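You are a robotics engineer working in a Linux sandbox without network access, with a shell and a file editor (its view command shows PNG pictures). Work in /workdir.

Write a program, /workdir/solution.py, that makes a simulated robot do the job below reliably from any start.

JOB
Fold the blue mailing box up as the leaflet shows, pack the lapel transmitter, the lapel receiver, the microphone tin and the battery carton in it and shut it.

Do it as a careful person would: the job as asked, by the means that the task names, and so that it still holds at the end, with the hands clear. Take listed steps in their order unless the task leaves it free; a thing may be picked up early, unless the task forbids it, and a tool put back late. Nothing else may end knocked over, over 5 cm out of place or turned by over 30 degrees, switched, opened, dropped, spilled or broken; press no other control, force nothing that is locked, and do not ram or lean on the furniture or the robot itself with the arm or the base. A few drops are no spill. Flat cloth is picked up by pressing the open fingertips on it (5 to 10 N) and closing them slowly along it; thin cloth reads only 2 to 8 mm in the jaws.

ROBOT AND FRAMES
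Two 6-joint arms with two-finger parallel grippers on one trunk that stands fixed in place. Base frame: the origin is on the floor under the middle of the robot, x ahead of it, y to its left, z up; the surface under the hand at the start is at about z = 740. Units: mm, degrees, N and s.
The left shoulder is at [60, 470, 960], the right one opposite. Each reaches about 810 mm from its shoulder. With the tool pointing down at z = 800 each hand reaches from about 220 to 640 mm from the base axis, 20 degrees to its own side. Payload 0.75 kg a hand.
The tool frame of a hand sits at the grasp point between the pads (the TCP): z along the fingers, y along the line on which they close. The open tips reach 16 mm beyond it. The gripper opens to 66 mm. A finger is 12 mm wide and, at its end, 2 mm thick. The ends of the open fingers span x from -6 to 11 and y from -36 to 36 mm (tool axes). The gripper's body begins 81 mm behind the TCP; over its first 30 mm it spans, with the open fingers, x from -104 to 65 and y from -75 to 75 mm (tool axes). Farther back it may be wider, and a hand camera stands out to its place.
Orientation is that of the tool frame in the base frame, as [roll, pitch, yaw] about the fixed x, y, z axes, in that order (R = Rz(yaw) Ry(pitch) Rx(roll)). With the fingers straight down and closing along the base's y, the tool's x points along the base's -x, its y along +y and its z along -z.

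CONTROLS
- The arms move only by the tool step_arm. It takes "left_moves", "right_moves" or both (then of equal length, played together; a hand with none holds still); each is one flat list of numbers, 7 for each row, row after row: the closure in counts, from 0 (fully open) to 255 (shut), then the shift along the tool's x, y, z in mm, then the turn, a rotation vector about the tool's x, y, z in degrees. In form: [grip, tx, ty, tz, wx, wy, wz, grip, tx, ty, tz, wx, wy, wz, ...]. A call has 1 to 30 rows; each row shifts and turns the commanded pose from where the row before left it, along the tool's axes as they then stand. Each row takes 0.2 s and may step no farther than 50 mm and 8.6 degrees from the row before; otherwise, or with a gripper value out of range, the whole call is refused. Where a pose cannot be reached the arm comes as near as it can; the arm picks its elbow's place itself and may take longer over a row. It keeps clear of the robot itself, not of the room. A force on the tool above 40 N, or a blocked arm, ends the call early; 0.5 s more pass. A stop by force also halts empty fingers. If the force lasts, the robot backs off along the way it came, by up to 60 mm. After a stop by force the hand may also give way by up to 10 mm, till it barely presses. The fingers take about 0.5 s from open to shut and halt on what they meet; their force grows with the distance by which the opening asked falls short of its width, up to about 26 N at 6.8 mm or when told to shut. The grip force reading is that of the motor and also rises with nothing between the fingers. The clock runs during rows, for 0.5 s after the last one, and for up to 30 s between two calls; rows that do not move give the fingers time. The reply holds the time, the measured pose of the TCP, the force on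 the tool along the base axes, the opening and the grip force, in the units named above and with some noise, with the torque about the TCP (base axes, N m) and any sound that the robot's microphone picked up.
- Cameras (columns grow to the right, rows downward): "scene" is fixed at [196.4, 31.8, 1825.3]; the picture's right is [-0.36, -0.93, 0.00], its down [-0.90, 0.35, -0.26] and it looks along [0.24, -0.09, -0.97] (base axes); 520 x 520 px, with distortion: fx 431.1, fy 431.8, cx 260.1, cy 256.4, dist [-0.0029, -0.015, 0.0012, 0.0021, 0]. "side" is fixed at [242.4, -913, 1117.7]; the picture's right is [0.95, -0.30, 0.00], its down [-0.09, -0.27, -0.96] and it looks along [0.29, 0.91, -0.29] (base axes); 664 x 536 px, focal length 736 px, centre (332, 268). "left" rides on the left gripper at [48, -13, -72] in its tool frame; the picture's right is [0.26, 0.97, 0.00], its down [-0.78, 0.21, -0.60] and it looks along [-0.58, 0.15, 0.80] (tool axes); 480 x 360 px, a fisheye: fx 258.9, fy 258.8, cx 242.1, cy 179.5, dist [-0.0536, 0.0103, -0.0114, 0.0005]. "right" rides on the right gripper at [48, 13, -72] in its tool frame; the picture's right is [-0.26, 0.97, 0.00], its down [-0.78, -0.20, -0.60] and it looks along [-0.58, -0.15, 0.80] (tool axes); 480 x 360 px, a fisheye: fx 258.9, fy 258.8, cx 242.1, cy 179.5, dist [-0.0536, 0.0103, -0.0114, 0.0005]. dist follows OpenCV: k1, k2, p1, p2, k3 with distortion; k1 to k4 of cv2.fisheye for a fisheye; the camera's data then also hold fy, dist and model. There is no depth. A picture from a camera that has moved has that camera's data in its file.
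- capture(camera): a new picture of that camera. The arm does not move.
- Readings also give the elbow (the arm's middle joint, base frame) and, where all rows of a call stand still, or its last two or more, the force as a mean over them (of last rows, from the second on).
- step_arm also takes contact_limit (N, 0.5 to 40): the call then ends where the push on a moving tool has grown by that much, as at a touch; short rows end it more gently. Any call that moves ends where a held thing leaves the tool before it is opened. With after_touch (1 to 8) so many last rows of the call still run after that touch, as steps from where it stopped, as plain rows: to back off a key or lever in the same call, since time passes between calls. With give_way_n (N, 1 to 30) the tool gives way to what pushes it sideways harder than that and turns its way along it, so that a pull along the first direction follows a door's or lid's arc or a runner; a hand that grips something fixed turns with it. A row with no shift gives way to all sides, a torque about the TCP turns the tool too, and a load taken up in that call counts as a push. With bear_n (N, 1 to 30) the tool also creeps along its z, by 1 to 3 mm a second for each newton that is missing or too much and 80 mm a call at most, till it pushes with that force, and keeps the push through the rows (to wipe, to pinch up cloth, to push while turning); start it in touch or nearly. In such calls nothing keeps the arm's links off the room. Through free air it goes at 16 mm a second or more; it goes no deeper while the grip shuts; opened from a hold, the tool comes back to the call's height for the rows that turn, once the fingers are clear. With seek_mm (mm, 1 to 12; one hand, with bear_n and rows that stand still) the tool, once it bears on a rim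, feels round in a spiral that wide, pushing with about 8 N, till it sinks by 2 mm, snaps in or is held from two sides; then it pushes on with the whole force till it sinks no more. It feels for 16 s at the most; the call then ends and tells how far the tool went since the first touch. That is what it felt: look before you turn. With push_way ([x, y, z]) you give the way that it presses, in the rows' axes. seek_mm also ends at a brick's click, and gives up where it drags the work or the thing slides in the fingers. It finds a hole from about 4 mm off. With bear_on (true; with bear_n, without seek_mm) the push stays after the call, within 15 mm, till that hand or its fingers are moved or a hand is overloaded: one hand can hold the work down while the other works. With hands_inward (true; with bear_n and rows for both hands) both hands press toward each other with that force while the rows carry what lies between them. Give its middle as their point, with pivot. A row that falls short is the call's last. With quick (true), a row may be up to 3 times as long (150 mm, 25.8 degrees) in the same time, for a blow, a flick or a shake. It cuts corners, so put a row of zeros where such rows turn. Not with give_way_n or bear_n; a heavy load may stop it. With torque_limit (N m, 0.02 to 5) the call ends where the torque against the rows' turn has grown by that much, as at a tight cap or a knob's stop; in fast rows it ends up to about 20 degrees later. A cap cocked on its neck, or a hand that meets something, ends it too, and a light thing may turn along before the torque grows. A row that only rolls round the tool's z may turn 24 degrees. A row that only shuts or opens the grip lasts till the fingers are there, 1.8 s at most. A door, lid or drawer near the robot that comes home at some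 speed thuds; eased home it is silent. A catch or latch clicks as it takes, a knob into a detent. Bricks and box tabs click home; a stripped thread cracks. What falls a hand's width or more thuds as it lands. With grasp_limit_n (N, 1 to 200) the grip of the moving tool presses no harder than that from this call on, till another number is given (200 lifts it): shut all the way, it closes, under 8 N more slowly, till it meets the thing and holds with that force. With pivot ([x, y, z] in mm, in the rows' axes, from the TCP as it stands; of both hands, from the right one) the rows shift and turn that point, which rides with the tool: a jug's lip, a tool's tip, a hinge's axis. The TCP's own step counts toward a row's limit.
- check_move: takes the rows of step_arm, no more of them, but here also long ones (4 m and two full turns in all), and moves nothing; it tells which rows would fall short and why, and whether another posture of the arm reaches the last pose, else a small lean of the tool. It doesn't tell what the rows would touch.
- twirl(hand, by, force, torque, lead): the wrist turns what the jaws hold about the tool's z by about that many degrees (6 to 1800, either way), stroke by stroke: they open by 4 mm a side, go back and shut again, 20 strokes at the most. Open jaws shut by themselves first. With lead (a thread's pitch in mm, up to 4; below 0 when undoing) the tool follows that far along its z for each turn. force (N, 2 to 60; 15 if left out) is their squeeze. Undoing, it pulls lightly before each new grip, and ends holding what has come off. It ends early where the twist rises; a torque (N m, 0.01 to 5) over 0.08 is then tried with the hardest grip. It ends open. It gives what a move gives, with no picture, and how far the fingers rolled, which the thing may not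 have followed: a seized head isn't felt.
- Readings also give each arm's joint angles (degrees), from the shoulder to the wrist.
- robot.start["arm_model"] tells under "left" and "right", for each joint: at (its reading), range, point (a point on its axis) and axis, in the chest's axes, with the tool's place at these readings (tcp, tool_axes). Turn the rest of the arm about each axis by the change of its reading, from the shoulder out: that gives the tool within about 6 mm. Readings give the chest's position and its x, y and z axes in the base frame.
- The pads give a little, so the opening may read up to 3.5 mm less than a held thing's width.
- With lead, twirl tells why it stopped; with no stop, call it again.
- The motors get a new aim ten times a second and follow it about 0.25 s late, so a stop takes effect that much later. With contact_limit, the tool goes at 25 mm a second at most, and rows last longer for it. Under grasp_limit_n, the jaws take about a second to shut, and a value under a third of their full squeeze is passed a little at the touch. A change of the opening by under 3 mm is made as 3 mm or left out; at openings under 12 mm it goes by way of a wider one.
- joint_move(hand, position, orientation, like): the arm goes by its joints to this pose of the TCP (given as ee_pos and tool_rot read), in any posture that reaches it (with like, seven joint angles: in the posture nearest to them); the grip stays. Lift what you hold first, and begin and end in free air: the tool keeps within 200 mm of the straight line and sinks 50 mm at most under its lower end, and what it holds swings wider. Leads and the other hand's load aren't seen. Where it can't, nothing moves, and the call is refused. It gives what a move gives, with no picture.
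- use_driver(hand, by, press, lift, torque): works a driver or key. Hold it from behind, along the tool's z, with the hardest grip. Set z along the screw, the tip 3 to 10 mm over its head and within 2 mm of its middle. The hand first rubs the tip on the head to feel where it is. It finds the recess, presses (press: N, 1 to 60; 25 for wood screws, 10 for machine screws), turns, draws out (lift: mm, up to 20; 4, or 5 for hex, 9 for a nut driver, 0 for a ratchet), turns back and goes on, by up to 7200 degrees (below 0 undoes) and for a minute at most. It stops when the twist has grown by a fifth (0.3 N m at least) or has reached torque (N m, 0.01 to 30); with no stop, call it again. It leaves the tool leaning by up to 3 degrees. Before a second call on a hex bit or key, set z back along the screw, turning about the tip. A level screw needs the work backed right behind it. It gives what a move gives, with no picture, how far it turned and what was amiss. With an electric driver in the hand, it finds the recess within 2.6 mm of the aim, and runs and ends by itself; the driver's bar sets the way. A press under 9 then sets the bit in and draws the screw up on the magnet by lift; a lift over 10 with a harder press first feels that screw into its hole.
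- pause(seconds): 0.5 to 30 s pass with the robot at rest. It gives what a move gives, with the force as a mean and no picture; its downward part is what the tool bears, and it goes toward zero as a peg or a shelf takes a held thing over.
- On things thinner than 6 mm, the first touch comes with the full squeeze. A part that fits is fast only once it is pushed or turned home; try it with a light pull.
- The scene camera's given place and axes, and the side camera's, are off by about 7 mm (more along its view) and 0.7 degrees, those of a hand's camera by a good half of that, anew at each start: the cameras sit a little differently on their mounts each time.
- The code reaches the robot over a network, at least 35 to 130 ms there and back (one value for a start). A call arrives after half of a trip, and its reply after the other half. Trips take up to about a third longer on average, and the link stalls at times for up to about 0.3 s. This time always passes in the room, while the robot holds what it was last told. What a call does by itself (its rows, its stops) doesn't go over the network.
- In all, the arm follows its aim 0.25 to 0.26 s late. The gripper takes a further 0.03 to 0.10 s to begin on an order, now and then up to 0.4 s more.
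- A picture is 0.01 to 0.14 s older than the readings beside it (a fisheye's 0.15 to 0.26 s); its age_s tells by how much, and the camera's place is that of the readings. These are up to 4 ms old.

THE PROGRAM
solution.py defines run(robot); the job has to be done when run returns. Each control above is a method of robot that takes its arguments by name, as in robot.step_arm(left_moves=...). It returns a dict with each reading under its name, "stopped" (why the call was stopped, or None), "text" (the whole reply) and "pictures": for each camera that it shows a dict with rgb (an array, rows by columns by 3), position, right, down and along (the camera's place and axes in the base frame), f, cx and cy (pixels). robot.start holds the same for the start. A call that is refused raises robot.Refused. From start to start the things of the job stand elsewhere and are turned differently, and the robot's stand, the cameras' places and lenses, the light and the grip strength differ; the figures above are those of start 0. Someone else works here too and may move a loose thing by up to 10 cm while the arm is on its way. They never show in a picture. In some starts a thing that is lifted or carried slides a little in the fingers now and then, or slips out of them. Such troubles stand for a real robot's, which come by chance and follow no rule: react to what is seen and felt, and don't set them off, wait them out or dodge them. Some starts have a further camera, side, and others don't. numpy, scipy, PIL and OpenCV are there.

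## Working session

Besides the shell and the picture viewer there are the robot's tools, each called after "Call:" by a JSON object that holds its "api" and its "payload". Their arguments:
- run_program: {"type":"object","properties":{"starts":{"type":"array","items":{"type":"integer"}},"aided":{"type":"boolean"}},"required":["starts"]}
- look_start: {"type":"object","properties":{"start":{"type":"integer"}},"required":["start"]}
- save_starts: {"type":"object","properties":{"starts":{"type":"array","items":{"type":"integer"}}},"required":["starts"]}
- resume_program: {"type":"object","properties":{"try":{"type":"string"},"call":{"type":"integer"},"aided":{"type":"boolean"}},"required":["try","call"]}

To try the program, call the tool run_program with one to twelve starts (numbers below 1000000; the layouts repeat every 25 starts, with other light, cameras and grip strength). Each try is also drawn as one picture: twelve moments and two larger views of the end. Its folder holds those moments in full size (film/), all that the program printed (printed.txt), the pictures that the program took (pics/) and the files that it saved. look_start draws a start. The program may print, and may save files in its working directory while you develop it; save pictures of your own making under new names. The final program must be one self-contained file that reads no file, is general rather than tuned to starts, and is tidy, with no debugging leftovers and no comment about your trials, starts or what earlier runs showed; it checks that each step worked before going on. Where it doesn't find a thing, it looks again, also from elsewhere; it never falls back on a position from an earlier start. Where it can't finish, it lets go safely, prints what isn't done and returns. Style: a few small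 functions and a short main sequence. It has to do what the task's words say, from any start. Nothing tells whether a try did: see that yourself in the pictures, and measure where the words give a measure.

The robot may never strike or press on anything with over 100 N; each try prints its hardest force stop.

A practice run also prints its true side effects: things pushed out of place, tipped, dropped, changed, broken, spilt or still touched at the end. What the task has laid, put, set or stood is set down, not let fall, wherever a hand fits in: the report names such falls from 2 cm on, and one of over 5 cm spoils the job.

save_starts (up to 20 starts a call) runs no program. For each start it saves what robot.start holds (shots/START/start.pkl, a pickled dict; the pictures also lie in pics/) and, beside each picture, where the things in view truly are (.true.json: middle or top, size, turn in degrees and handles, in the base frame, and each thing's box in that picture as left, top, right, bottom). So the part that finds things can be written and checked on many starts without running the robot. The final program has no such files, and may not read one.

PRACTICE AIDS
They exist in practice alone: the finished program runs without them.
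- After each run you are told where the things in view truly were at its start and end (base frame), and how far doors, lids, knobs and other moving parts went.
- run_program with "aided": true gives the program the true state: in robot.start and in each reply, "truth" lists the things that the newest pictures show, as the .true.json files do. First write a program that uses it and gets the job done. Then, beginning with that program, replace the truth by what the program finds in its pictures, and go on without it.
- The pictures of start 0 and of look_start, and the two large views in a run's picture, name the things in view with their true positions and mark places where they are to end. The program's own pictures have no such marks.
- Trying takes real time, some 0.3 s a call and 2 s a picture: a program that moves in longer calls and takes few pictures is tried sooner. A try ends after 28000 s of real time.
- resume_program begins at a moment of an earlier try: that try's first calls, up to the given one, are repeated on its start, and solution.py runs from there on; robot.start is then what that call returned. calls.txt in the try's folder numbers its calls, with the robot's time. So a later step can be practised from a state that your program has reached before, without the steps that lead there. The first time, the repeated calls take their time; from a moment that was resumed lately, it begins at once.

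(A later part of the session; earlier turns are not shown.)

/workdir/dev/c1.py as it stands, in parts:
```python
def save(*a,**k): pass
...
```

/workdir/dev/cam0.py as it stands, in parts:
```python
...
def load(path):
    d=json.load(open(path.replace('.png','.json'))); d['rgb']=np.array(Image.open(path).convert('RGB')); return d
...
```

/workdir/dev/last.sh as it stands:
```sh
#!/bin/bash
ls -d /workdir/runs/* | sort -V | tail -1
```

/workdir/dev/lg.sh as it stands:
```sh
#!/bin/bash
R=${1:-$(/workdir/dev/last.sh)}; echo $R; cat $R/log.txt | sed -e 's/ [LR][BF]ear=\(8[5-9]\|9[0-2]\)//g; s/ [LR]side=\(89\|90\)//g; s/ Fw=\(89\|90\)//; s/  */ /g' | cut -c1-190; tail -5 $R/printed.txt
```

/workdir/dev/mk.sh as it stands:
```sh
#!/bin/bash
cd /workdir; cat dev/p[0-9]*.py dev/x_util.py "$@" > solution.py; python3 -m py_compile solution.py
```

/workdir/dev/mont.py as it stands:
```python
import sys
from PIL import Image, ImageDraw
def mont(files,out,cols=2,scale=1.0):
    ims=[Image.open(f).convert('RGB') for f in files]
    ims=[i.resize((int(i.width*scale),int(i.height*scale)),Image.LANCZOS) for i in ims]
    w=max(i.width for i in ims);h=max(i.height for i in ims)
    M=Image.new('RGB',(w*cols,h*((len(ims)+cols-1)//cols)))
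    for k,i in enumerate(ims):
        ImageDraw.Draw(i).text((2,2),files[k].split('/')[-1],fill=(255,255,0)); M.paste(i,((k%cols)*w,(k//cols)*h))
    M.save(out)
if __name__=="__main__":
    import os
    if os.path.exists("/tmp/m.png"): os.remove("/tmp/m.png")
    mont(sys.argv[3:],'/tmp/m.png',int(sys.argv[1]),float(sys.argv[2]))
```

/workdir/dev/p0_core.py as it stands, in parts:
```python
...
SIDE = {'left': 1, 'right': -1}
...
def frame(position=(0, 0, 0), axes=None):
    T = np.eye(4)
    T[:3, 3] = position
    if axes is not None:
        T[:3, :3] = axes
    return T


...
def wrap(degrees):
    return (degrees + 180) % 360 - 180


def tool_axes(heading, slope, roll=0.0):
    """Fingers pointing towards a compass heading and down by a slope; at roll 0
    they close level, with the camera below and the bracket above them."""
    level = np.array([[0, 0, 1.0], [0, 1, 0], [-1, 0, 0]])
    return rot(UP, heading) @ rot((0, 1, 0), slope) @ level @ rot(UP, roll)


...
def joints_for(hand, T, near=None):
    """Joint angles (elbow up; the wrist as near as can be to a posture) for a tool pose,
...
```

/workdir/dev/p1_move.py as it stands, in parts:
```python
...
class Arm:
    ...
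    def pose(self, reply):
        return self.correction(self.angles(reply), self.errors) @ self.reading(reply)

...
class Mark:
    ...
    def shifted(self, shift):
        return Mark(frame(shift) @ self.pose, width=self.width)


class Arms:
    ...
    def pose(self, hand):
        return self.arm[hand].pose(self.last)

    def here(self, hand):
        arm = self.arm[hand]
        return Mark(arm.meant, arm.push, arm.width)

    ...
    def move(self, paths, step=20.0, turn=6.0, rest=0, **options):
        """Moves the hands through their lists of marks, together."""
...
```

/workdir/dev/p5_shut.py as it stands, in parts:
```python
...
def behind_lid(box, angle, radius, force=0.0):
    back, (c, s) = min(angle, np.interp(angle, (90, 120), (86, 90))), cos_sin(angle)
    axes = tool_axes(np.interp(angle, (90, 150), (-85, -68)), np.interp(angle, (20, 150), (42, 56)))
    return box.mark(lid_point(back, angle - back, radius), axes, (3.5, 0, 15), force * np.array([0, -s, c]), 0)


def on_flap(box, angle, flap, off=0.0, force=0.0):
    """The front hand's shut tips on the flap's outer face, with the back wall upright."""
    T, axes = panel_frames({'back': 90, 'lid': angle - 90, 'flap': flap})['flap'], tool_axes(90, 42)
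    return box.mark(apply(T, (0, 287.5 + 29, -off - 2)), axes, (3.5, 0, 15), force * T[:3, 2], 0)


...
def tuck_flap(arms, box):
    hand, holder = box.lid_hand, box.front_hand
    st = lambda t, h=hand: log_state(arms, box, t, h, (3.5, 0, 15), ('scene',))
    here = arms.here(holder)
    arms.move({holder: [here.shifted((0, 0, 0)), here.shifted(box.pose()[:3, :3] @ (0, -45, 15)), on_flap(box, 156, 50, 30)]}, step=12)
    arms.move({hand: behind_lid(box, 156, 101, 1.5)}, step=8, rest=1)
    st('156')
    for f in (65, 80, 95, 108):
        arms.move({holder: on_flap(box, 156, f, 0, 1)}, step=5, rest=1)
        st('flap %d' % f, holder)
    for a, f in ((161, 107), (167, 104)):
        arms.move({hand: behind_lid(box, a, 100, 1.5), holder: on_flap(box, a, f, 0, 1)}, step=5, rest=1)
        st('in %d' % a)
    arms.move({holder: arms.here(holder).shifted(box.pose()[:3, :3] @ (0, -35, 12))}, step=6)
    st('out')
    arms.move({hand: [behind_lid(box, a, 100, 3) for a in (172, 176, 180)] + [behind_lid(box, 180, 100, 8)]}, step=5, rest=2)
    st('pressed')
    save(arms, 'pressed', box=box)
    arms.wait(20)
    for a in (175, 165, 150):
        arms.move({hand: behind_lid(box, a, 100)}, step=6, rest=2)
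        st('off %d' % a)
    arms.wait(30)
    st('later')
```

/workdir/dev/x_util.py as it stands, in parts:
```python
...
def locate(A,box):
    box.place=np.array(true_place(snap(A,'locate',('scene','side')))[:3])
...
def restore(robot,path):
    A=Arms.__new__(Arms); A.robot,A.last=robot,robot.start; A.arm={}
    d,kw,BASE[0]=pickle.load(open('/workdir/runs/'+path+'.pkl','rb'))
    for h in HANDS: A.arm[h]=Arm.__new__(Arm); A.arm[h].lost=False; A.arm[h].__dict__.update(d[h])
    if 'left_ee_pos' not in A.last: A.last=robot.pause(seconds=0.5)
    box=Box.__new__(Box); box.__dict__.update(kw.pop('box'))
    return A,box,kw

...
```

```bash
cd /workdir; python3 - <<'E'
s=open('dev/p5_shut.py').read()
s=s.replace("def on_flap(box, angle, flap, off=0.0, force=0.0):","def on_flap(box, angle, flap, radius, off=0.0, force=0.0):")
s=s.replace("(0, 287.5 + 29, -off - 2)","(0, 287.5 + radius, -off - 2)")
s=s.replace("on_flap(box, 156, 50, 30)","on_flap(box, 156, 50, 38, 25)")
s=s.replace('''    for f in (65, 80, 95, 108):
        arms.move({holder: on_flap(box, 156, f, 0, 1)}, step=5, rest=1)''','''    for f, r in ((62, 38), (75, 34), (90, 30), (108, 26)):
        arms.move({holder: on_flap(box, 156, f, r, 0, 1 + (f - 60) / 20)}, step=5, rest=1)''')
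s=s.replace("on_flap(box, a, f, 0, 1)}","on_flap(box, a, f, 26, 0, 3)}")
open('dev/p5_shut.py','w').write(s)
E
cat > dev/e2.py <<'E'
def run(robot):
    A,box,_=restore(robot,'059_start10/over')
    locate(A,box); tuck_flap(A,box); save(A,'shut',box=box)
E
dev/mk.sh dev/e2.py
```

```text
(no output)
```

Call:
{"api": "resume_program", "payload": {"try": "059_start10", "call": 354, "aided": true}}

```text
start 10: the program ran to its end; ended at 725 s after 30 calls; force stops 0; side effects: lapel box lid is still touched; picture: runs/060_start10/film.png
truly, at the start (base frame, mm): blue mailing box middle [388.0, -31.0, 741.0], turned 1.0 degrees; lapel transmitter middle [514.0, -312.0, 750.0], turned -90.0 degrees; blue mailing box inside top [388.0, -30.0, 743.0], turned 1.0 degrees; lapel receiver middle [383.0, -343.0, 750.0], turned -22.0 degrees; microphone tin middle [565.0, 422.0, 749.0], turned -160.0 degrees; battery carton middle [548.0, 304.0, 748.0], turned 34.0 degrees; blue mailing box front wall middle [389.0, -140.0, 741.0], turned to -0.0 degrees (shut 90.0, open 0.0); blue mailing box left lid wing middle [268.0, 182.0, 741.0], turned to 0.0 degrees (shut 90.0, open 0.0); blue mailing box lid middle [385.0, 180.0, 741.0], turned to 0.0 degrees (shut 90.0, open 0.0); blue mailing box back wall middle [387.0, 77.0, 741.0], turned to -0.0 degrees (shut 90.0, open 0.0); blue mailing box wall top middle [390.0, -170.0, 741.0], turned to -0.0 degrees (shut 90.0, open 0.0); blue mailing box left back ear middle [259.0, 74.0, 741.0], turned to 0.0 degrees (shut 90.0, open 0.0); blue mailing box left front ear middle [261.0, -141.0, 741.0], turned to -0.0 degrees (shut 90.0, open 0.0); blue mailing box inner wall middle [390.0, -199.0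, 741.0], turned to -0.0 degrees (shut 90.0, open 0.0); blue mailing box left side middle [260.0, -33.0, 741.0], turned to 0.0 degrees (shut 90.0, open 0.0); blue mailing box lid flap middle [384.0, 278.0, 741.0], turned to 0.0 degrees (shut 90.0, open 0.0)
truly, at the end (base frame, mm): blue mailing box middle [419.0, -54.0, 741.0], turned -4.0 degrees; lapel transmitter middle [514.0, -312.0, 750.0], turned -90.0 degrees; blue mailing box inside top [419.0, -52.0, 743.0], turned -4.0 degrees; lapel receiver middle [383.0, -343.0, 750.0], turned -22.0 degrees; microphone tin middle [565.0, 422.0, 749.0], turned -160.0 degrees; battery carton middle [548.0, 304.0, 748.0], turned 34.0 degrees; blue mailing box lid middle [420.0, -34.0, 831.0], turned to 66.9 degrees (shut 90.0, open 0.0); blue mailing box lid flap middle [414.0, -122.0, 871.0], turned to 20.9 degrees (shut 90.0, open 0.0); blue mailing box wall top middle [413.0, -132.0, 795.0], turned to 89.7 degrees (shut 90.0, open 0.0); blue mailing box front wall middle [413.0, -135.0, 768.0], turned to 89.5 degrees (shut 90.0, open 0.0); blue mailing box inner wall middle [413.0, -128.0, 768.0], turned to 89.6 degrees (shut 90.0, open 0.0); blue mailing box left lid wing middle [322.0, -39.0, 815.0], turned to 89.0 degrees (shut 90.0, open 0.0); blue mailing box right lid wing middle [517.0, -54.0, 815.0], turned to 88.0 degrees (shut 90.0, open 0.0); blue mailing box back wall middle [425.0, 30.0, 768.0], turned to 84.3 degrees (shut 90.0, open 0.0); blue mailing box left side middle [318.0, -46.0, 768.0], turned to 89.7 degrees (shut 90.0, open 0.0); blue mailing box right side middle [520.0, -61.0, 768.0], turned to 89.9 degrees (shut 90.0, open 0.0)
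truly, parts that move: blue mailing box front wall turns from 90 (shut) to 0 (open) degrees: -0 at the start, -0 to 90.5 on the way, 89.5 at the end; blue mailing box left lid wing turns from 90 (shut) to 0 (open) degrees: 0 at the start, 0 to 149.4 on the way, 89 at the end; blue mailing box lid turns from 90 (shut) to 0 (open) degrees: 0 at the start, -1.7 to 89.3 on the way, 66.9 at the end; blue mailing box back wall turns from 90 (shut) to 0 (open) degrees: -0 at the start, -0.1 to 90.5 on the way, 84.3 at the end; blue mailing box wall top turns from 90 (shut) to 0 (open) degrees: -0 at the start, -0 to 89.9 on the way, 89.7 at the end; blue mailing box left back ear turns from 90 (shut) to 0 (open) degrees: 0 at the start, 0 to 90 on the way, 89.6 at the end; blue mailing box left front ear turns from 90 (shut) to 0 (open) degrees: -0 at the start, -0 to 90.2 on the way, 90.2 at the end; blue mailing box inner wall turns from 90 (shut) to 0 (open) degrees: -0 at the start, -0 to 90 on the way, 89.6 at the end
```

```bash
cd /workdir; dev/lg.sh | sed -e 's/ inw=\(89\|9[01]\)//; s/ wtop=\(89\|90\)//'
```

```text
/workdir/runs/060_start10
# 156 tip [ -3.8 -11.2 97.8] err [-3.8 -0.9 1.3] w 0.0 | [417.0, -66.0] -4.0 Bw=90 Lwing=89 lid=66 flap=61 Rwing=88
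# flap 62 tip [ -2.4 -91.3 95.3] err [-2.4 -1. -0.4] w 0.0 | [417.0, -67.0] -4.0 Bw=90 Lwing=89 lid=66 flap=62 Rwing=88
# flap 75 tip [ -0.8 -83.2 91.3] err [-0.8 -0.9 -0.9] w 0.0 | [417.0, -66.0] -4.0 Bw=90 Lwing=89 lid=66 flap=74 Rwing=88
# flap 90 tip [ 0.1 -76.2 89.7] err [ 0.1 -2.7 -0.8] w 0.0 | [417.0, -65.0] -4.0 Bw=90 Lwing=89 lid=67 flap=87 Rwing=88
# flap 108 tip [ 0.3 -66.1 91.4] err [ 0.3 -1.8 0.4] w 0.0 | [418.0, -59.0] -4.0 Bw=89 Lwing=89 lid=69 flap=88 Rwing=88
# in 161 tip [ -0.8 -11.8 88.1] err [-0.8 0.8 -0. ] w 0.0 | [419.0, -55.0] -4.0 Bw=88 Lwing=89 lid=76 flap=76 Rwing=88
# in 167 tip [ -0.4 -14.2 78.2] err [-0.4 1.5 0.2] w 0.0 | [419.0, -52.0] -4.0 Bw=88 Lwing=89 lid=82 flap=67 Rwing=88
# out tip [ -0.4 -14.7 78.1] err [-0.4 1. -0. ] w 0.0 | [419.0, -52.0] -4.0 Bw=89 Lwing=89 lid=81 flap=63 Rwing=88
# pressed tip [ 0.3 -18.4 60.5] err [0.3 0.1 4.9] w 0.0 | [419.0, -53.0] -4.0 Bw=90 Lwing=89 lid=89 flap=2 Rwing=88
saved pressed resume at 375
# off 175 tip [ 0.3 -19.3 69.3] err [ 0.3 -1.3 5. ] w 0.0 | [419.0, -53.0] -4.0 Bw=89 Lwing=89 lid=85 flap=21 Rwing=88
# off 165 tip [ -1.1 -15.8 84.1] err [-1.1 -1. 2.7] w 0.0 | [419.0, -54.0] -4.0 Bw=86 Lwing=89 lid=80 flap=21 Rwing=88
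# off 150 tip [ 0.2 -4.5 108.3] err [ 0.2 -0.1 2.9] w 0.0 | [419.0, -54.0] -4.0 Bw=85 Lwing=89 lid=69 flap=21 Rwing=88
# later tip [ 1.4 -2.7 112.1] err [1.4 1.7 6.7] w 0.0 | [419.0, -54.0] -4.0 Bw=84 Lwing=89 lid=67 flap=21 Rwing=88
saved shut resume at 384
```

```bash
cd /workdir; python3 - <<'E'
s=open('dev/p5_shut.py').read()
a=s.index("    arms.move({hand: behind_lid(box, 156, 101, 1.5)}"); b=s.index("    st('pressed')")
s=s[:a]+'''    R = 50
    arms.move({hand: [behind_lid(box, 146, R, 2), behind_lid(box, 156, R, 2)]}, step=6, rest=1)
    st('156')
    for f, r in ((62, 38), (75, 36), (90, 34), (106, 32)):
        arms.move({holder: on_flap(box, 156, f, r, 0, 1 + (f - 60) / 20)}, step=5, rest=1)
        st('flap %d' % f, holder)
    for a, f in ((161, 105), (166, 103)):
        arms.move({hand: behind_lid(box, a, R, 2.5), holder: on_flap(box, a, f, 30, 0, 3)}, step=5, rest=1)
        st('in %d' % a)
    arms.move({holder: arms.here(holder).shifted(box.pose()[:3, :3] @ (0, -35, 12))}, step=6)
    st('out')
    arms.move({hand: [behind_lid(box, 167, 100, 3)] + [behind_lid(box, a, 100, 3) for a in (172, 176, 180)] + [behind_lid(box, 180, 100, 8)]}, step=5, rest=2)
'''+s[b:]
open('dev/p5_shut.py','w').write(s)
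E
dev/mk.sh dev/e2.py
```

```text
(no output)
```

Call:
{"api": "resume_program", "payload": {"try": "059_start10", "call": 354, "aided": true}}

```text
start 10: the program ran to its end; ended at 728 s after 30 calls; force stops 0; side effects: none; picture: runs/061_start10/film.png
truly, at the start (base frame, mm): blue mailing box middle [388.0, -31.0, 741.0], turned 1.0 degrees; lapel transmitter middle [514.0, -312.0, 750.0], turned -90.0 degrees; blue mailing box inside top [388.0, -30.0, 743.0], turned 1.0 degrees; lapel receiver middle [383.0, -343.0, 750.0], turned -22.0 degrees; microphone tin middle [565.0, 422.0, 749.0], turned -160.0 degrees; battery carton middle [548.0, 304.0, 748.0], turned 34.0 degrees; blue mailing box front wall middle [389.0, -140.0, 741.0], turned to -0.0 degrees (shut 90.0, open 0.0); blue mailing box left lid wing middle [268.0, 182.0, 741.0], turned to 0.0 degrees (shut 90.0, open 0.0); blue mailing box lid middle [385.0, 180.0, 741.0], turned to 0.0 degrees (shut 90.0, open 0.0); blue mailing box back wall middle [387.0, 77.0, 741.0], turned to -0.0 degrees (shut 90.0, open 0.0); blue mailing box wall top middle [390.0, -170.0, 741.0], turned to -0.0 degrees (shut 90.0, open 0.0); blue mailing box left back ear middle [259.0, 74.0, 741.0], turned to 0.0 degrees (shut 90.0, open 0.0); blue mailing box left front ear middle [261.0, -141.0, 741.0], turned to -0.0 degrees (shut 90.0, open 0.0); blue mailing box inner wall middle [390.0, -199.0, 741.0], turned to -0.0 degrees (shut 90.0, open 0.0); blue mailing box left side middle [260.0, -33.0, 741.0], turned to 0.0 degrees (shut 90.0, open 0.0); blue mailing box lid flap middle [384.0, 278.0, 741.0], turned to 0.0 degrees (shut 90.0, open 0.0)
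truly, at the end (base frame, mm): blue mailing box middle [415.0, -83.0, 741.0], turned -4.0 degrees; lapel transmitter middle [514.0, -312.0, 750.0], turned -90.0 degrees; lapel receiver middle [383.0, -343.0, 750.0], turned -22.0 degrees; microphone tin middle [565.0, 422.0, 749.0], turned -160.0 degrees; battery carton middle [548.0, 304.0, 748.0], turned 34.0 degrees; blue mailing box wall top middle [409.0, -162.0, 795.0], turned to 89.9 degrees (shut 90.0, open 0.0); blue mailing box front wall middle [409.0, -165.0, 768.0], turned to 89.5 degrees (shut 90.0, open 0.0); blue mailing box inner wall middle [410.0, -158.0, 768.0], turned to 89.4 degrees (shut 90.0, open 0.0); blue mailing box lid middle [415.0, -76.0, 791.0], turned to 94.7 degrees (shut 90.0, open 0.0); blue mailing box back wall middle [420.0, -1.0, 768.0], turned to 87.7 degrees (shut 90.0, open 0.0); blue mailing box left lid wing middle [318.0, -72.0, 771.0], turned to 88.5 degrees (shut 90.0, open 0.0); blue mailing box right side middle [516.0, -90.0, 768.0], turned to 89.9 degrees (shut 90.0, open 0.0); blue mailing box left side middle [313.0, -76.0, 768.0], turned to 89.8 degrees (shut 90.0, open 0.0); box leaflet middle [781.0, 86.0, 873.0], turned -104.0 degrees
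truly, parts that move: blue mailing box front wall turns from 90 (shut) to 0 (open) degrees: -0 at the start, -0 to 90.5 on the way, 89.5 at the end; blue mailing box left lid wing turns from 90 (shut) to 0 (open) degrees: 0 at the start, 0 to 89 on the way, 88.5 at the end; blue mailing box lid turns from 90 (shut) to 0 (open) degrees: 0 at the start, 0 to 94.7 on the way, 94.7 at the end; blue mailing box back wall turns from 90 (shut) to 0 (open) degrees: -0 at the start, -0 to 90.5 on the way, 87.7 at the end; blue mailing box wall top turns from 90 (shut) to 0 (open) degrees: -0 at the start, -0 to 89.9 on the way, 89.9 at the end; blue mailing box left back ear turns from 90 (shut) to 0 (open) degrees: 0 at the start, 0 to 90 on the way, 89.5 at the end; blue mailing box left front ear turns from 90 (shut) to 0 (open) degrees: -0 at the start, -0 to -0 on the way, -0 at the end; blue mailing box inner wall turns from 90 (shut) to 0 (open) degrees: -0 at the start, -0 to 89.4 on the way, 89.4 at the end
```

```bash
cd /workdir; dev/lg.sh | sed -e 's/ inw=\(89\|9[01]\)//; s/ wtop=\(89\|90\)//'
```

```text
/workdir/runs/061_start10
# 156 tip [-0.6 34.5 81. ] err [-0.6 -1.8 5.2] w 0.0 | [416.0, -65.0] -4.0 Bw=90 Lwing=89 lid=62 flap=61 Rwing=88
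# flap 62 tip [ -2.6 -91.1 94.7] err [-2.6 -0.8 -1. ] w 0.0 | [416.0, -65.0] -4.0 Bw=90 Lwing=89 lid=63 flap=67 Rwing=88
# flap 75 tip [ -1.3 -84.4 89.6] err [-1.3 -0.9 -1. ] w 0.0 | [416.0, -65.0] -4.0 Bw=90 Lwing=89 lid=63 flap=78 Rwing=88
# flap 90 tip [ -1.1 -77.2 86.2] err [-1.1 -2.1 -0.6] w 0.0 | [416.0, -65.0] -4.0 Bw=90 Lwing=89 lid=63 flap=90 Rwing=88
# flap 106 tip [ 0.7 -67. 86.4] err [ 0.7 -1. 1.1] w 0.0 | [416.0, -64.0] -4.0 Bw=89 Lwing=89 lid=66 flap=105 Rwing=88
# in 161 tip [-0.5 35.3 73. ] err [-0.5 0.6 1.2] w 0.0 | [416.0, -64.0] -4.0 Bw=86 Lwing=89 lid=77 flap=98 Rwing=88
# in 166 tip [-0.6 35. 68. ] err [-0.6 1.7 0.3] w 0.0 | [416.0, -62.0] -4.0 Bw=87 Lwing=89 lid=82 flap=93 Rwing=88
# out tip [-0.4 34.6 68. ] err [-0.4 1.3 0.3] w 0.0 | [416.0, -62.0] -4.0 Bw=87 Lwing=89 lid=82 flap=93 Rwing=88
# pressed tip [ -1.7 -17.6 54.9] err [-1.7 0.9 -0.7] w 0.0 | [415.0, -84.0] -4.0 Bw=88 Lwing=88 lid=95 flap=85 Rwing=88
saved pressed resume at 375
# off 175 tip [ 0.2 -19.2 69.1] err [ 0.2 -1.2 4.8] w 0.0 | [415.0, -83.0] -4.0 Bw=88 Lwing=88 lid=95 flap=85 Rwing=88
# off 165 tip [ 0.3 -14.2 83.1] err [0.3 0.6 1.7] w 0.0 | [415.0, -83.0] -4.0 Bw=88 Lwing=88 lid=95 flap=85 Rwing=88
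# off 150 tip [ 0.2 -4.3 107.7] err [0.2 0.1 2.3] w 0.0 | [415.0, -83.0] -4.0 Bw=88 Lwing=88 lid=95 flap=85 Rwing=88
# later tip [ 1.9 -2.7 112.6] err [1.9 1.8 7.1] w 0.0 | [415.0, -83.0] -4.0 Bw=88 Lwing=88 lid=95 flap=85 Rwing=88
saved shut resume at 384
```

```bash
cd /workdir; ls shots | tr '\n' ' '; cat > dev/t_lay.py <<'E'
import json,glob,pickle,os
exec(open('/workdir/dev/p0_core.py').read())
def things(s):
    t={}
    for f in glob.glob('/workdir/shots/%d/pics/*.true.json'%s):
        t.update({x['name']:x for x in json.load(open(f))['things']})
    return t
if __name__=='__main__':
  names=set()
  for s in range(25):
    t=things(s); names|=set(t); b=t['blue mailing box']; out='%2d box %d,%d,%d '%(s,*b['centre'][:2],b['yaw'])
    for n in ('lapel transmitter','lapel receiver','microphone tin','battery carton'):
        if n not in t: out+=' | ?'; continue
        c=np.array(t[n]['centre']); h='left' if c[1]>0 else 'right'; best=None
        rad=np.degrees(np.arctan2(c[1]-470*SIDE[h],c[0]-60))
        heads=[rad] if 'tin' in n else [t[n]['yaw']+90,t[n]['yaw']-90]
        for sl in (78,70,60,50,42):
            sp=max(joints_for(h,frame((c[0],c[1],758),tool_axes(hd,sl)))[1] for hd in heads)
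            if sp>25: best=sl; break
        out+=' | %d,%d off %d sl %s'%(c[0],c[1],min(abs(wrap(hd-rad)) for hd in heads),best)
    print(out)
  print([n for n in names if 'mailing' not in n])
E
python3 dev/t_lay.py
```

```text
0 1 10 11 12 13 14 15 16 17 18 19 2 20 21 22 23 24 3 4 5 6 7 8 9  0 box 452,-38,27  | 674,-376 off 82 sl None | 312,-278 off 34 sl 78 | 365,353 off 0 sl 78 | 714,270 off 22 sl 50
 1 box 389,-157,-3  | 559,-528 off 4 sl 78 | 445,-467 off 67 sl 78 | 399,285 off 0 sl 78 | 274,321 off 41 sl 78
 2 box 450,104,3  | 385,-352 off 68 sl 78 | 537,-336 off 76 sl 78 | 277,434 off 0 sl 78 | 424,506 off 62 sl 78
 3 box 413,-109,7  | 642,-336 off 80 sl None | 407,-406 off 68 sl 78 | 526,289 off 0 sl 78 | 354,322 off 34 sl 78
 4 box 380,-31,20  | 582,-278 off 80 sl 78 | 617,-388 off 10 sl 78 | 431,357 off 0 sl 78 | 626,308 off 61 sl 78
 5 box 451,-54,17  | 473,-329 off 57 sl 78 | 628,-361 off 39 sl 78 | 562,298 off 0 sl 78 | 512,439 off 79 sl 78
 6 box 403,-41,12  | 248,-291 off 35 sl 78 | 442,-377 off 35 sl 78 | 329,447 off 0 sl 78 | 499,367 off 10 sl 78
 7 box 424,38,-9  | 374,-306 off 72 sl 78 | 544,-331 off 44 sl 78 | 694,319 off 0 sl 60 | 475,491 off 28 sl 78
 8 box 375,64,-34  | 445,-357 off 65 sl 78 | 345,-229 off 89 sl 78 | 387,585 off 0 sl 78 | 337,468 off 60 sl 78
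 9 box 362,77,-12  | 373,-286 off 71 sl 78 | 541,-254 off 66 sl 78 | 664,331 off 0 sl 78 | 316,447 off 50 sl 78
10 box 388,-31,1  | 514,-312 off 19 sl 78 | 383,-343 off 46 sl 78 | 565,422 off 0 sl 78 | 548,304 off 37 sl 78
11 box 439,167,-174  | 425,-308 off 70 sl 78 | 280,-326 off 35 sl 78 | 252,352 off 0 sl 78 | 395,462 off 18 sl 78
12 box 438,-47,-15  | 385,-338 off 64 sl 78 | 473,-421 off 18 sl 78 | 313,323 off 0 sl 78 | 470,432 off 54 sl 78
13 box 452,107,154  | 563,-224 off 56 sl 78 | 399,-309 off 47 sl 78 | 367,455 off 0 sl 78 | 581,460 off 2 sl 78
14 box 468,45,-178  | 453,-394 off 11 sl 78 | 513,-314 off 5 sl 78 | 589,347 off 0 sl 78 | 370,361 off 52 sl 78
15 box 444,-81,17  | 522,-424 off 0 sl 78 | 412,-380 off 6 sl 78 | 267,292 off 0 sl 78 | 409,385 off 24 sl 78
16 box 479,66,164  | 566,-394 off 72 sl 78 | 376,-395 off 4 sl 78 | 324,358 off 0 sl 78 | 590,309 off 6 sl 78
17 box 409,-120,17  | 555,-396 off 34 sl 78 | 433,-570 off 76 sl 78 | 521,387 off 0 sl 78 | 526,282 off 55 sl 78
18 box 438,66,-6  | 564,-338 off 42 sl 78 | 270,-272 off 0 sl 78 | 294,415 off 0 sl 78 | 497,513 off 48 sl 78
19 box 407,-72,-12  | 620,-379 off 18 sl 78 | 438,-435 off 82 sl 78 | 329,305 off 0 sl 78 | 453,354 off 28 sl 78
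20 box 387,-3,-12  | 469,-381 off 19 sl 78 | 306,-387 off 25 sl 78 | 625,282 off 0 sl 78 | 307,420 off 1 sl 78
21 box 417,-71,-10  | 543,-464 off 67 sl 78 | 383,-479 off 52 sl 78 | 646,277 off 0 sl 78 | 352,304 off 46 sl 78
22 box 411,-75,25  | 605,-430 off 50 sl 78 | 377,-322 off 89 sl 78 | 400,299 off 0 sl 78 | 596,369 off 37 sl 78
23 box 487,7,-3  | 560,-352 off 53 sl 78 | 291,-279 off 79 sl 78 | 354,395 off 0 sl 78 | 313,298 off 64 sl 78
24 box 420,-53,5  | 496,-461 off 77 sl 78 | 406,-351 off 26 sl 78 | 652,244 off 0 sl 70 | 534,273 off 76 sl 78
['battery carton', 'lapel transmitter', 'lapel receiver', 'microphone tin']
```

```bash
cd /workdir; python3 dev/mont.py 4 0.75 $(for s in 1 2 3 4 5 6 8 9 11 12 13 14; do echo shots/$s/pics/000_scene.png; done)
```

```text
(no output)
```

View /tmp/m.png

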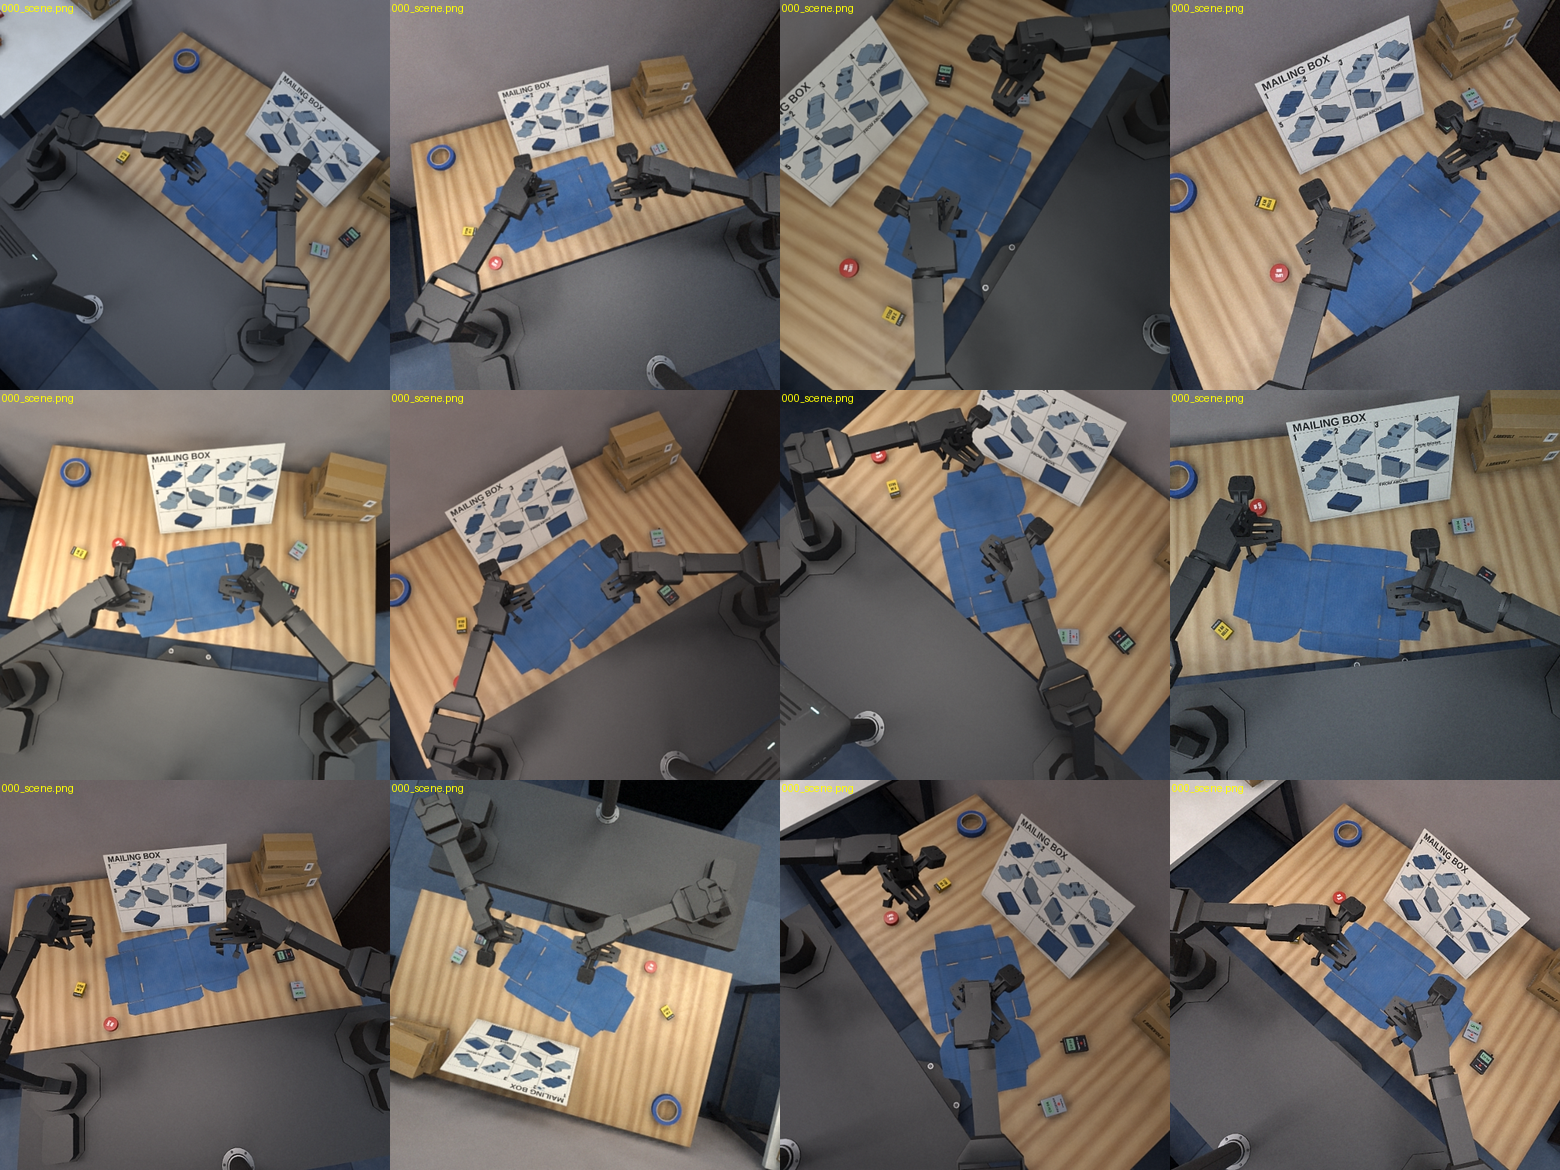

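```bash
cd /workdir; ls; ls dev; wc -l dev/p*.py dev/x_util.py; cat dev/p0_core.py
```

```text
__pycache__
dev
pics
runs
shots
solution.py
start0
base0.py
c1.py
cam0.py
e1.py
e2.py
e3.py
last.sh
lg.sh
mk.sh
mont.py
old
p0_core.py
p1_move.py
p2_see.py
p3_calib.py
p4_fold.py
p5_shut.py
t_ba.py
t_ba2.py
t_calib.py
t_check.py
t_lay.py
t_outline.py
t_sysid.py
t_sysid2.py
t_top.py
x_util.py
  249 dev/p0_core.py
  198 dev/p1_move.py
   90 dev/p2_see.py
   47 dev/p3_calib.py
  300 dev/p4_fold.py
   83 dev/p5_shut.py
   56 dev/x_util.py
 1023 total
import numpy as np
import cv2
from scipy.optimize import least_squares
from scipy.spatial.transform import Rotation

TABLE = 740.0
HANDS = ('left', 'right')
SIDE = {'left': 1, 'right': -1}
UP = np.array([0.0, 0.0, 1.0])


# ---------------------------------------------------------------- geometry

def unit(v):
    v = np.asarray(v, float)
    return v / np.linalg.norm(v)


def rot(axis, degrees):
    return Rotation.from_rotvec(unit(axis) * np.radians(degrees)).as_matrix()


def frame(position=(0, 0, 0), axes=None):
    T = np.eye(4)
    T[:3, 3] = position
    if axes is not None:
        T[:3, :3] = axes
    return T


def inverse(T):
    return frame(-T[:3, :3].T @ T[:3, 3], T[:3, :3].T)


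def apply(T, points):
    return np.asarray(points, float) @ T[:3, :3].T + T[:3, 3]


def turn_about(point, axis, degrees):
    R = rot(axis, degrees)
    return frame(point - R @ np.asarray(point, float), R)


def twist(v):
    """The frame of a shift (mm) and a rotation vector (degrees)."""
    return frame(v[:3], Rotation.from_rotvec(np.radians(v[3:6])).as_matrix())


def untwist(T):
    return np.r_[T[:3, 3], np.degrees(Rotation.from_matrix(T[:3, :3]).as_rotvec())]


def blend(A, B, share):
    return A @ twist(untwist(inverse(A) @ B) * share)


def flat_pose(x, y, yaw):
    return frame((x, y, TABLE), rot(UP, yaw))


def yaw_of(T):
    return np.degrees(np.arctan2(T[1, 0], T[0, 0]))


def wrap(degrees):
    return (degrees + 180) % 360 - 180


def tool_axes(heading, slope, roll=0.0):
    """Fingers pointing towards a compass heading and down by a slope; at roll 0
    they close level, with the camera below and the bracket above them."""
    level = np.array([[0, 0, 1.0], [0, 1, 0], [-1, 0, 0]])
    return rot(UP, heading) @ rot((0, 1, 0), slope) @ level @ rot(UP, roll)


def aim(along, closing):
    """Tool axes with the fingers along one direction, closing as nearly as can be along another."""
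    z = unit(along)
    y = unit(closing - z * np.dot(closing, z))
    return np.c_[np.cross(y, z), y, z]


def cos_sin(degrees):
    return np.cos(np.radians(degrees)), np.sin(np.radians(degrees))


# ---------------------------------------------------------------- cameras

def camera_pose(pic):
    u, _, vt = np.linalg.svd(np.array([pic['right'], pic['down'], pic['along']], float).T)
    return frame(pic['position'], u @ vt)


def project(pic, camera, points):
    c = apply(inverse(camera), points)
    d = pic.get('dist')
    if pic.get('model') == 'fisheye':
        r = np.hypot(c[..., 0], c[..., 1]) + 1e-9
        t = np.minimum(np.arctan2(r, c[..., 2]), 1.35)
        q = t * t
        s = t * (1 + q * (d[0] + q * (d[1] + q * (d[2] + q * d[3])))) / r
        x, y = c[..., 0] * s, c[..., 1] * s
    else:
        z = np.maximum(c[..., 2], 1.0)
        x, y = c[..., 0] / z, c[..., 1] / z
        if d is not None:
            q = np.minimum(x * x + y * y, 1.5)
            k = 1 + q * (d[0] + q * (d[1] + q * d[4]))
            x, y = (x * k + 2 * d[2] * x * y + d[3] * (q + 2 * x * x),
                    y * k + d[2] * (q + 2 * y * y) + 2 * d[3] * x * y)
    return np.stack([pic['f'] * x + pic['cx'], pic.get('fy', pic['f']) * y + pic['cy']], -1)


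def rays(pic, camera, pixels):
    K = np.array([[pic['f'], 0, pic['cx']], [0, pic.get('fy', pic['f']), pic['cy']], [0, 0, 1.0]])
    px = np.asarray(pixels, float).reshape(-1, 1, 2)
    d = np.array(pic.get('dist', np.zeros(5)), float)
    undo = cv2.fisheye.undistortPoints if pic.get('model') == 'fisheye' else cv2.undistortPoints
    xy = undo(px, K, d).reshape(-1, 2)
    v = np.c_[xy, np.ones(len(xy))] @ camera[:3, :3].T
    return v / np.linalg.norm(v, axis=1, keepdims=True)


def on_plane(pic, camera, pixels, z):
    v = rays(pic, camera, pixels)
    return camera[:3, 3] + v * ((z - camera[2, 3]) / v[:, 2:3])


# ---------------------------------------------------------------- kinematics

LIMITS = np.array([[-175, 175], [-104, 70], [2, 178], [-175, 175], [-105, 126], [-175, 175]], float)
UPPER_ARM, FOREARM, WRIST_TO_TCP = np.hypot(300, 60), 300.0, 199.7
ELBOW_SET = np.degrees(np.arctan2(60, 300))


def links(hand, q):
    """Frames of the six joints and of the tool, at these joint readings."""
    s = SIDE[hand]
    steps = (((60, 470 * s, 960), UP, -s * q[0]), ((0, 0, 0), (0, 1, 0), q[1]),
             ((60, 0, 300), (0, 1, 0), q[2] - 90), ((200, 0, 0), (1, 0, 0), -s * q[3]),
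             ((100, 0, 0), (0, 1, 0), q[4]), ((WRIST_TO_TCP, 0, 0), (1, 0, 0), -s * q[5]))
    T, out = np.eye(4), []
    for shift, axis, angle in steps:
        T = T @ frame(shift, rot(axis, angle))
        out.append(T)
    return out + [T @ frame(axes=tool_axes(0, 0))]


def joints_for(hand, T, near=None):
    """Joint angles (elbow up; the wrist as near as can be to a posture) for a tool pose,
    and the reach to spare in mm."""
    s = SIDE[hand]
    w = T[:3, 3] - WRIST_TO_TCP * T[:3, 2] - (60, 470 * s, 960)
    heading, out, span = np.degrees(np.arctan2(w[1], w[0])), np.hypot(w[0], w[1]), np.linalg.norm(w)
    spare = UPPER_ARM + FOREARM - span
    at_shoulder = np.degrees(np.arccos(np.clip((UPPER_ARM**2 + span**2 - FOREARM**2) / (2 * UPPER_ARM * span), -1, 1)))
    at_elbow = np.degrees(np.arccos(np.clip((UPPER_ARM**2 + FOREARM**2 - span**2) / (2 * UPPER_ARM * FOREARM), -1, 1)))
    lean = 90 - np.degrees(np.arctan2(w[2], out)) - at_shoulder - ELBOW_SET
    bend = 180 - at_elbow + ELBOW_SET
    M = (rot(UP, heading) @ rot((0, 1, 0), lean + bend - 90)).T @ T[:3, :3] @ tool_axes(0, 0).T
    pitch = np.degrees(np.arccos(np.clip(M[0, 0], -1, 1)))
    roll = np.degrees(np.arctan2(M[1, 0], -M[2, 0]))
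    spin = np.degrees(np.arctan2(M[0, 1], M[0, 2]))
    if abs(wrap(-s * roll - (0 if near is None else near[3]))) > (120 if near is None else 90):
        roll, pitch, spin = wrap(roll + 180), -pitch, wrap(spin + 180)
    return np.array([-s * heading, lean, bend, -s * roll, pitch, -s * spin]), spare


def block(x, y, z, spacing=12.0):
    """Points on the surface of a block with these spans."""
    axes = [np.linspace(a, b, max(2, int(abs(b - a) / spacing) + 2)) for a, b in (x, y, z)]
    grid = np.stack(np.meshgrid(*axes, indexing='ij'), -1).reshape(-1, 3)
    return grid[np.any((grid == grid.min(0)) | (grid == grid.max(0)), axis=1)]


FINGER_PROFILE = np.array([[15, -1, 8, 1.2], [0, -6, 11, 7], [-25, -12, 15, 16], [-42, -15, 21, 23],
                           [-50, -16, 24, 26], [-81, -18, 23, 26]], float)


def finger_points():
    """The surface of the finger on the +y side, shut: its section at each z is given by FINGER_PROFILE."""
    points = []
    for z in np.r_[15:-50:-4, -50:-82:-8]:
        x0, x1, thick = (np.interp(-z, -FINGER_PROFILE[:, 0], FINGER_PROFILE[:, k]) for k in (1, 2, 3))
        points.append(block((x0, x1), (0, thick), (z, z), 7.0))
    return np.unique(np.concatenate(points), axis=0)


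FINGER = finger_points()
BODY = np.concatenate([block((-22, 24), (-68, 68), (-81, -97)), block((-30, 24), (-32, 32), (-97, -200), 18),
                       block((36, 62), (-24, 24), (-62, -90)), block((-104, -30), (-23, 23), (-84, -135), 15)])


def hand_points(width):
    return np.concatenate([FINGER + (0, width / 2, 0), (FINGER + (0, width / 2, 0)) * (1, -1, 1), BODY])


def arm_balls(hand, q):
    """Centres of balls (some 35 mm in radius) that fill the forearm and the wrist."""
    frames = links(hand, q)
    return np.concatenate([np.linspace(frames[2][:3, 3], frames[4][:3, 3], 8), [apply(frames[5], (-150, 0, 0))]])


# ---------------------------------------------------------------- the box

CARD = 2.6
HALF_W, HALF_D, WALL = 101.5, 81.5, 53.0


def rectangle(x0, x1, y0, y1):
    return [(x0, y0), (x1, y0), (x1, y1), (x0, y1)]


def symmetric(half):
    return half + [(-x, y) for x, y in reversed(half)]


def blank_panels():
    """Each panel: its parent, a point and the axis of its crease, and its outline on the flat blank.
    The box's x runs along the front wall and its y towards the lid."""
    panels = {
        'base': (None, None, None, rectangle(-HALF_W, HALF_W, -HALF_D, HALF_D)),
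        'front': ('base', (0, -81.5), (-1, 0), rectangle(-100.5, 100.5, -134.7, -81.5)),
        'rim': ('front', (0, -134.7), (-1, 0), rectangle(-98.5, 98.5, -141.5, -134.7)),
        'inner': ('rim', (0, -141.5), (-1, 0), symmetric(
            [(98, -141.5), (95, -192.6), (73, -192.6), (72, -195.5), (40, -195.5), (39, -192.6)])),
        'back': ('base', (0, 81.5), (1, 0), rectangle(-100.5, 100.5, 81.5, 134.5)),
        'lid': ('back', (0, 134.5), (1, 0), rectangle(-96, 96, 134.5, 287.5)),
        'flap': ('lid', (0, 287.5), (1, 0), symmetric([(92, 287.5), (80, 332)]))}
    wing = [(96, 138.5), (110, 146.5), (122, 159), (141, 190.5), (141, 263), (96, 280)]
    ear = [(103.5, 78.5), (152.7, 78.5), (152.7, 119), (142.5, 137.5), (103.5, 137.5)]
    for s, mark in ((1, '+'), (-1, '-')):
        panels['side' + mark] = ('base', (s * HALF_W, 0), (0, -s), rectangle(s * HALF_W, s * 154.5, -78.5, 78.5))
        panels['wing' + mark] = ('lid', (s * 96, 0), (0, -s), [(s * x, y) for x, y in wing])
        for e, end in ((1, 'back'), (-1, 'front')):
            panels[end + ' ear' + mark] = ('side' + mark, (0, e * 78.5), (e, 0), [(s * x, e * y) for x, y in ear])
    return panels


PANELS = blank_panels()


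def panel_frames(folds):
    """Where each panel of the blank gets to with the creases folded by these angles."""
    out = {}
    for name, (parent, point, axis, _) in PANELS.items():
        out[name] = np.eye(4) if parent is None else out[parent] @ turn_about(
            np.r_[point, CARD / 2], np.r_[axis, 0], folds.get(name, 0.0))
    return out
```

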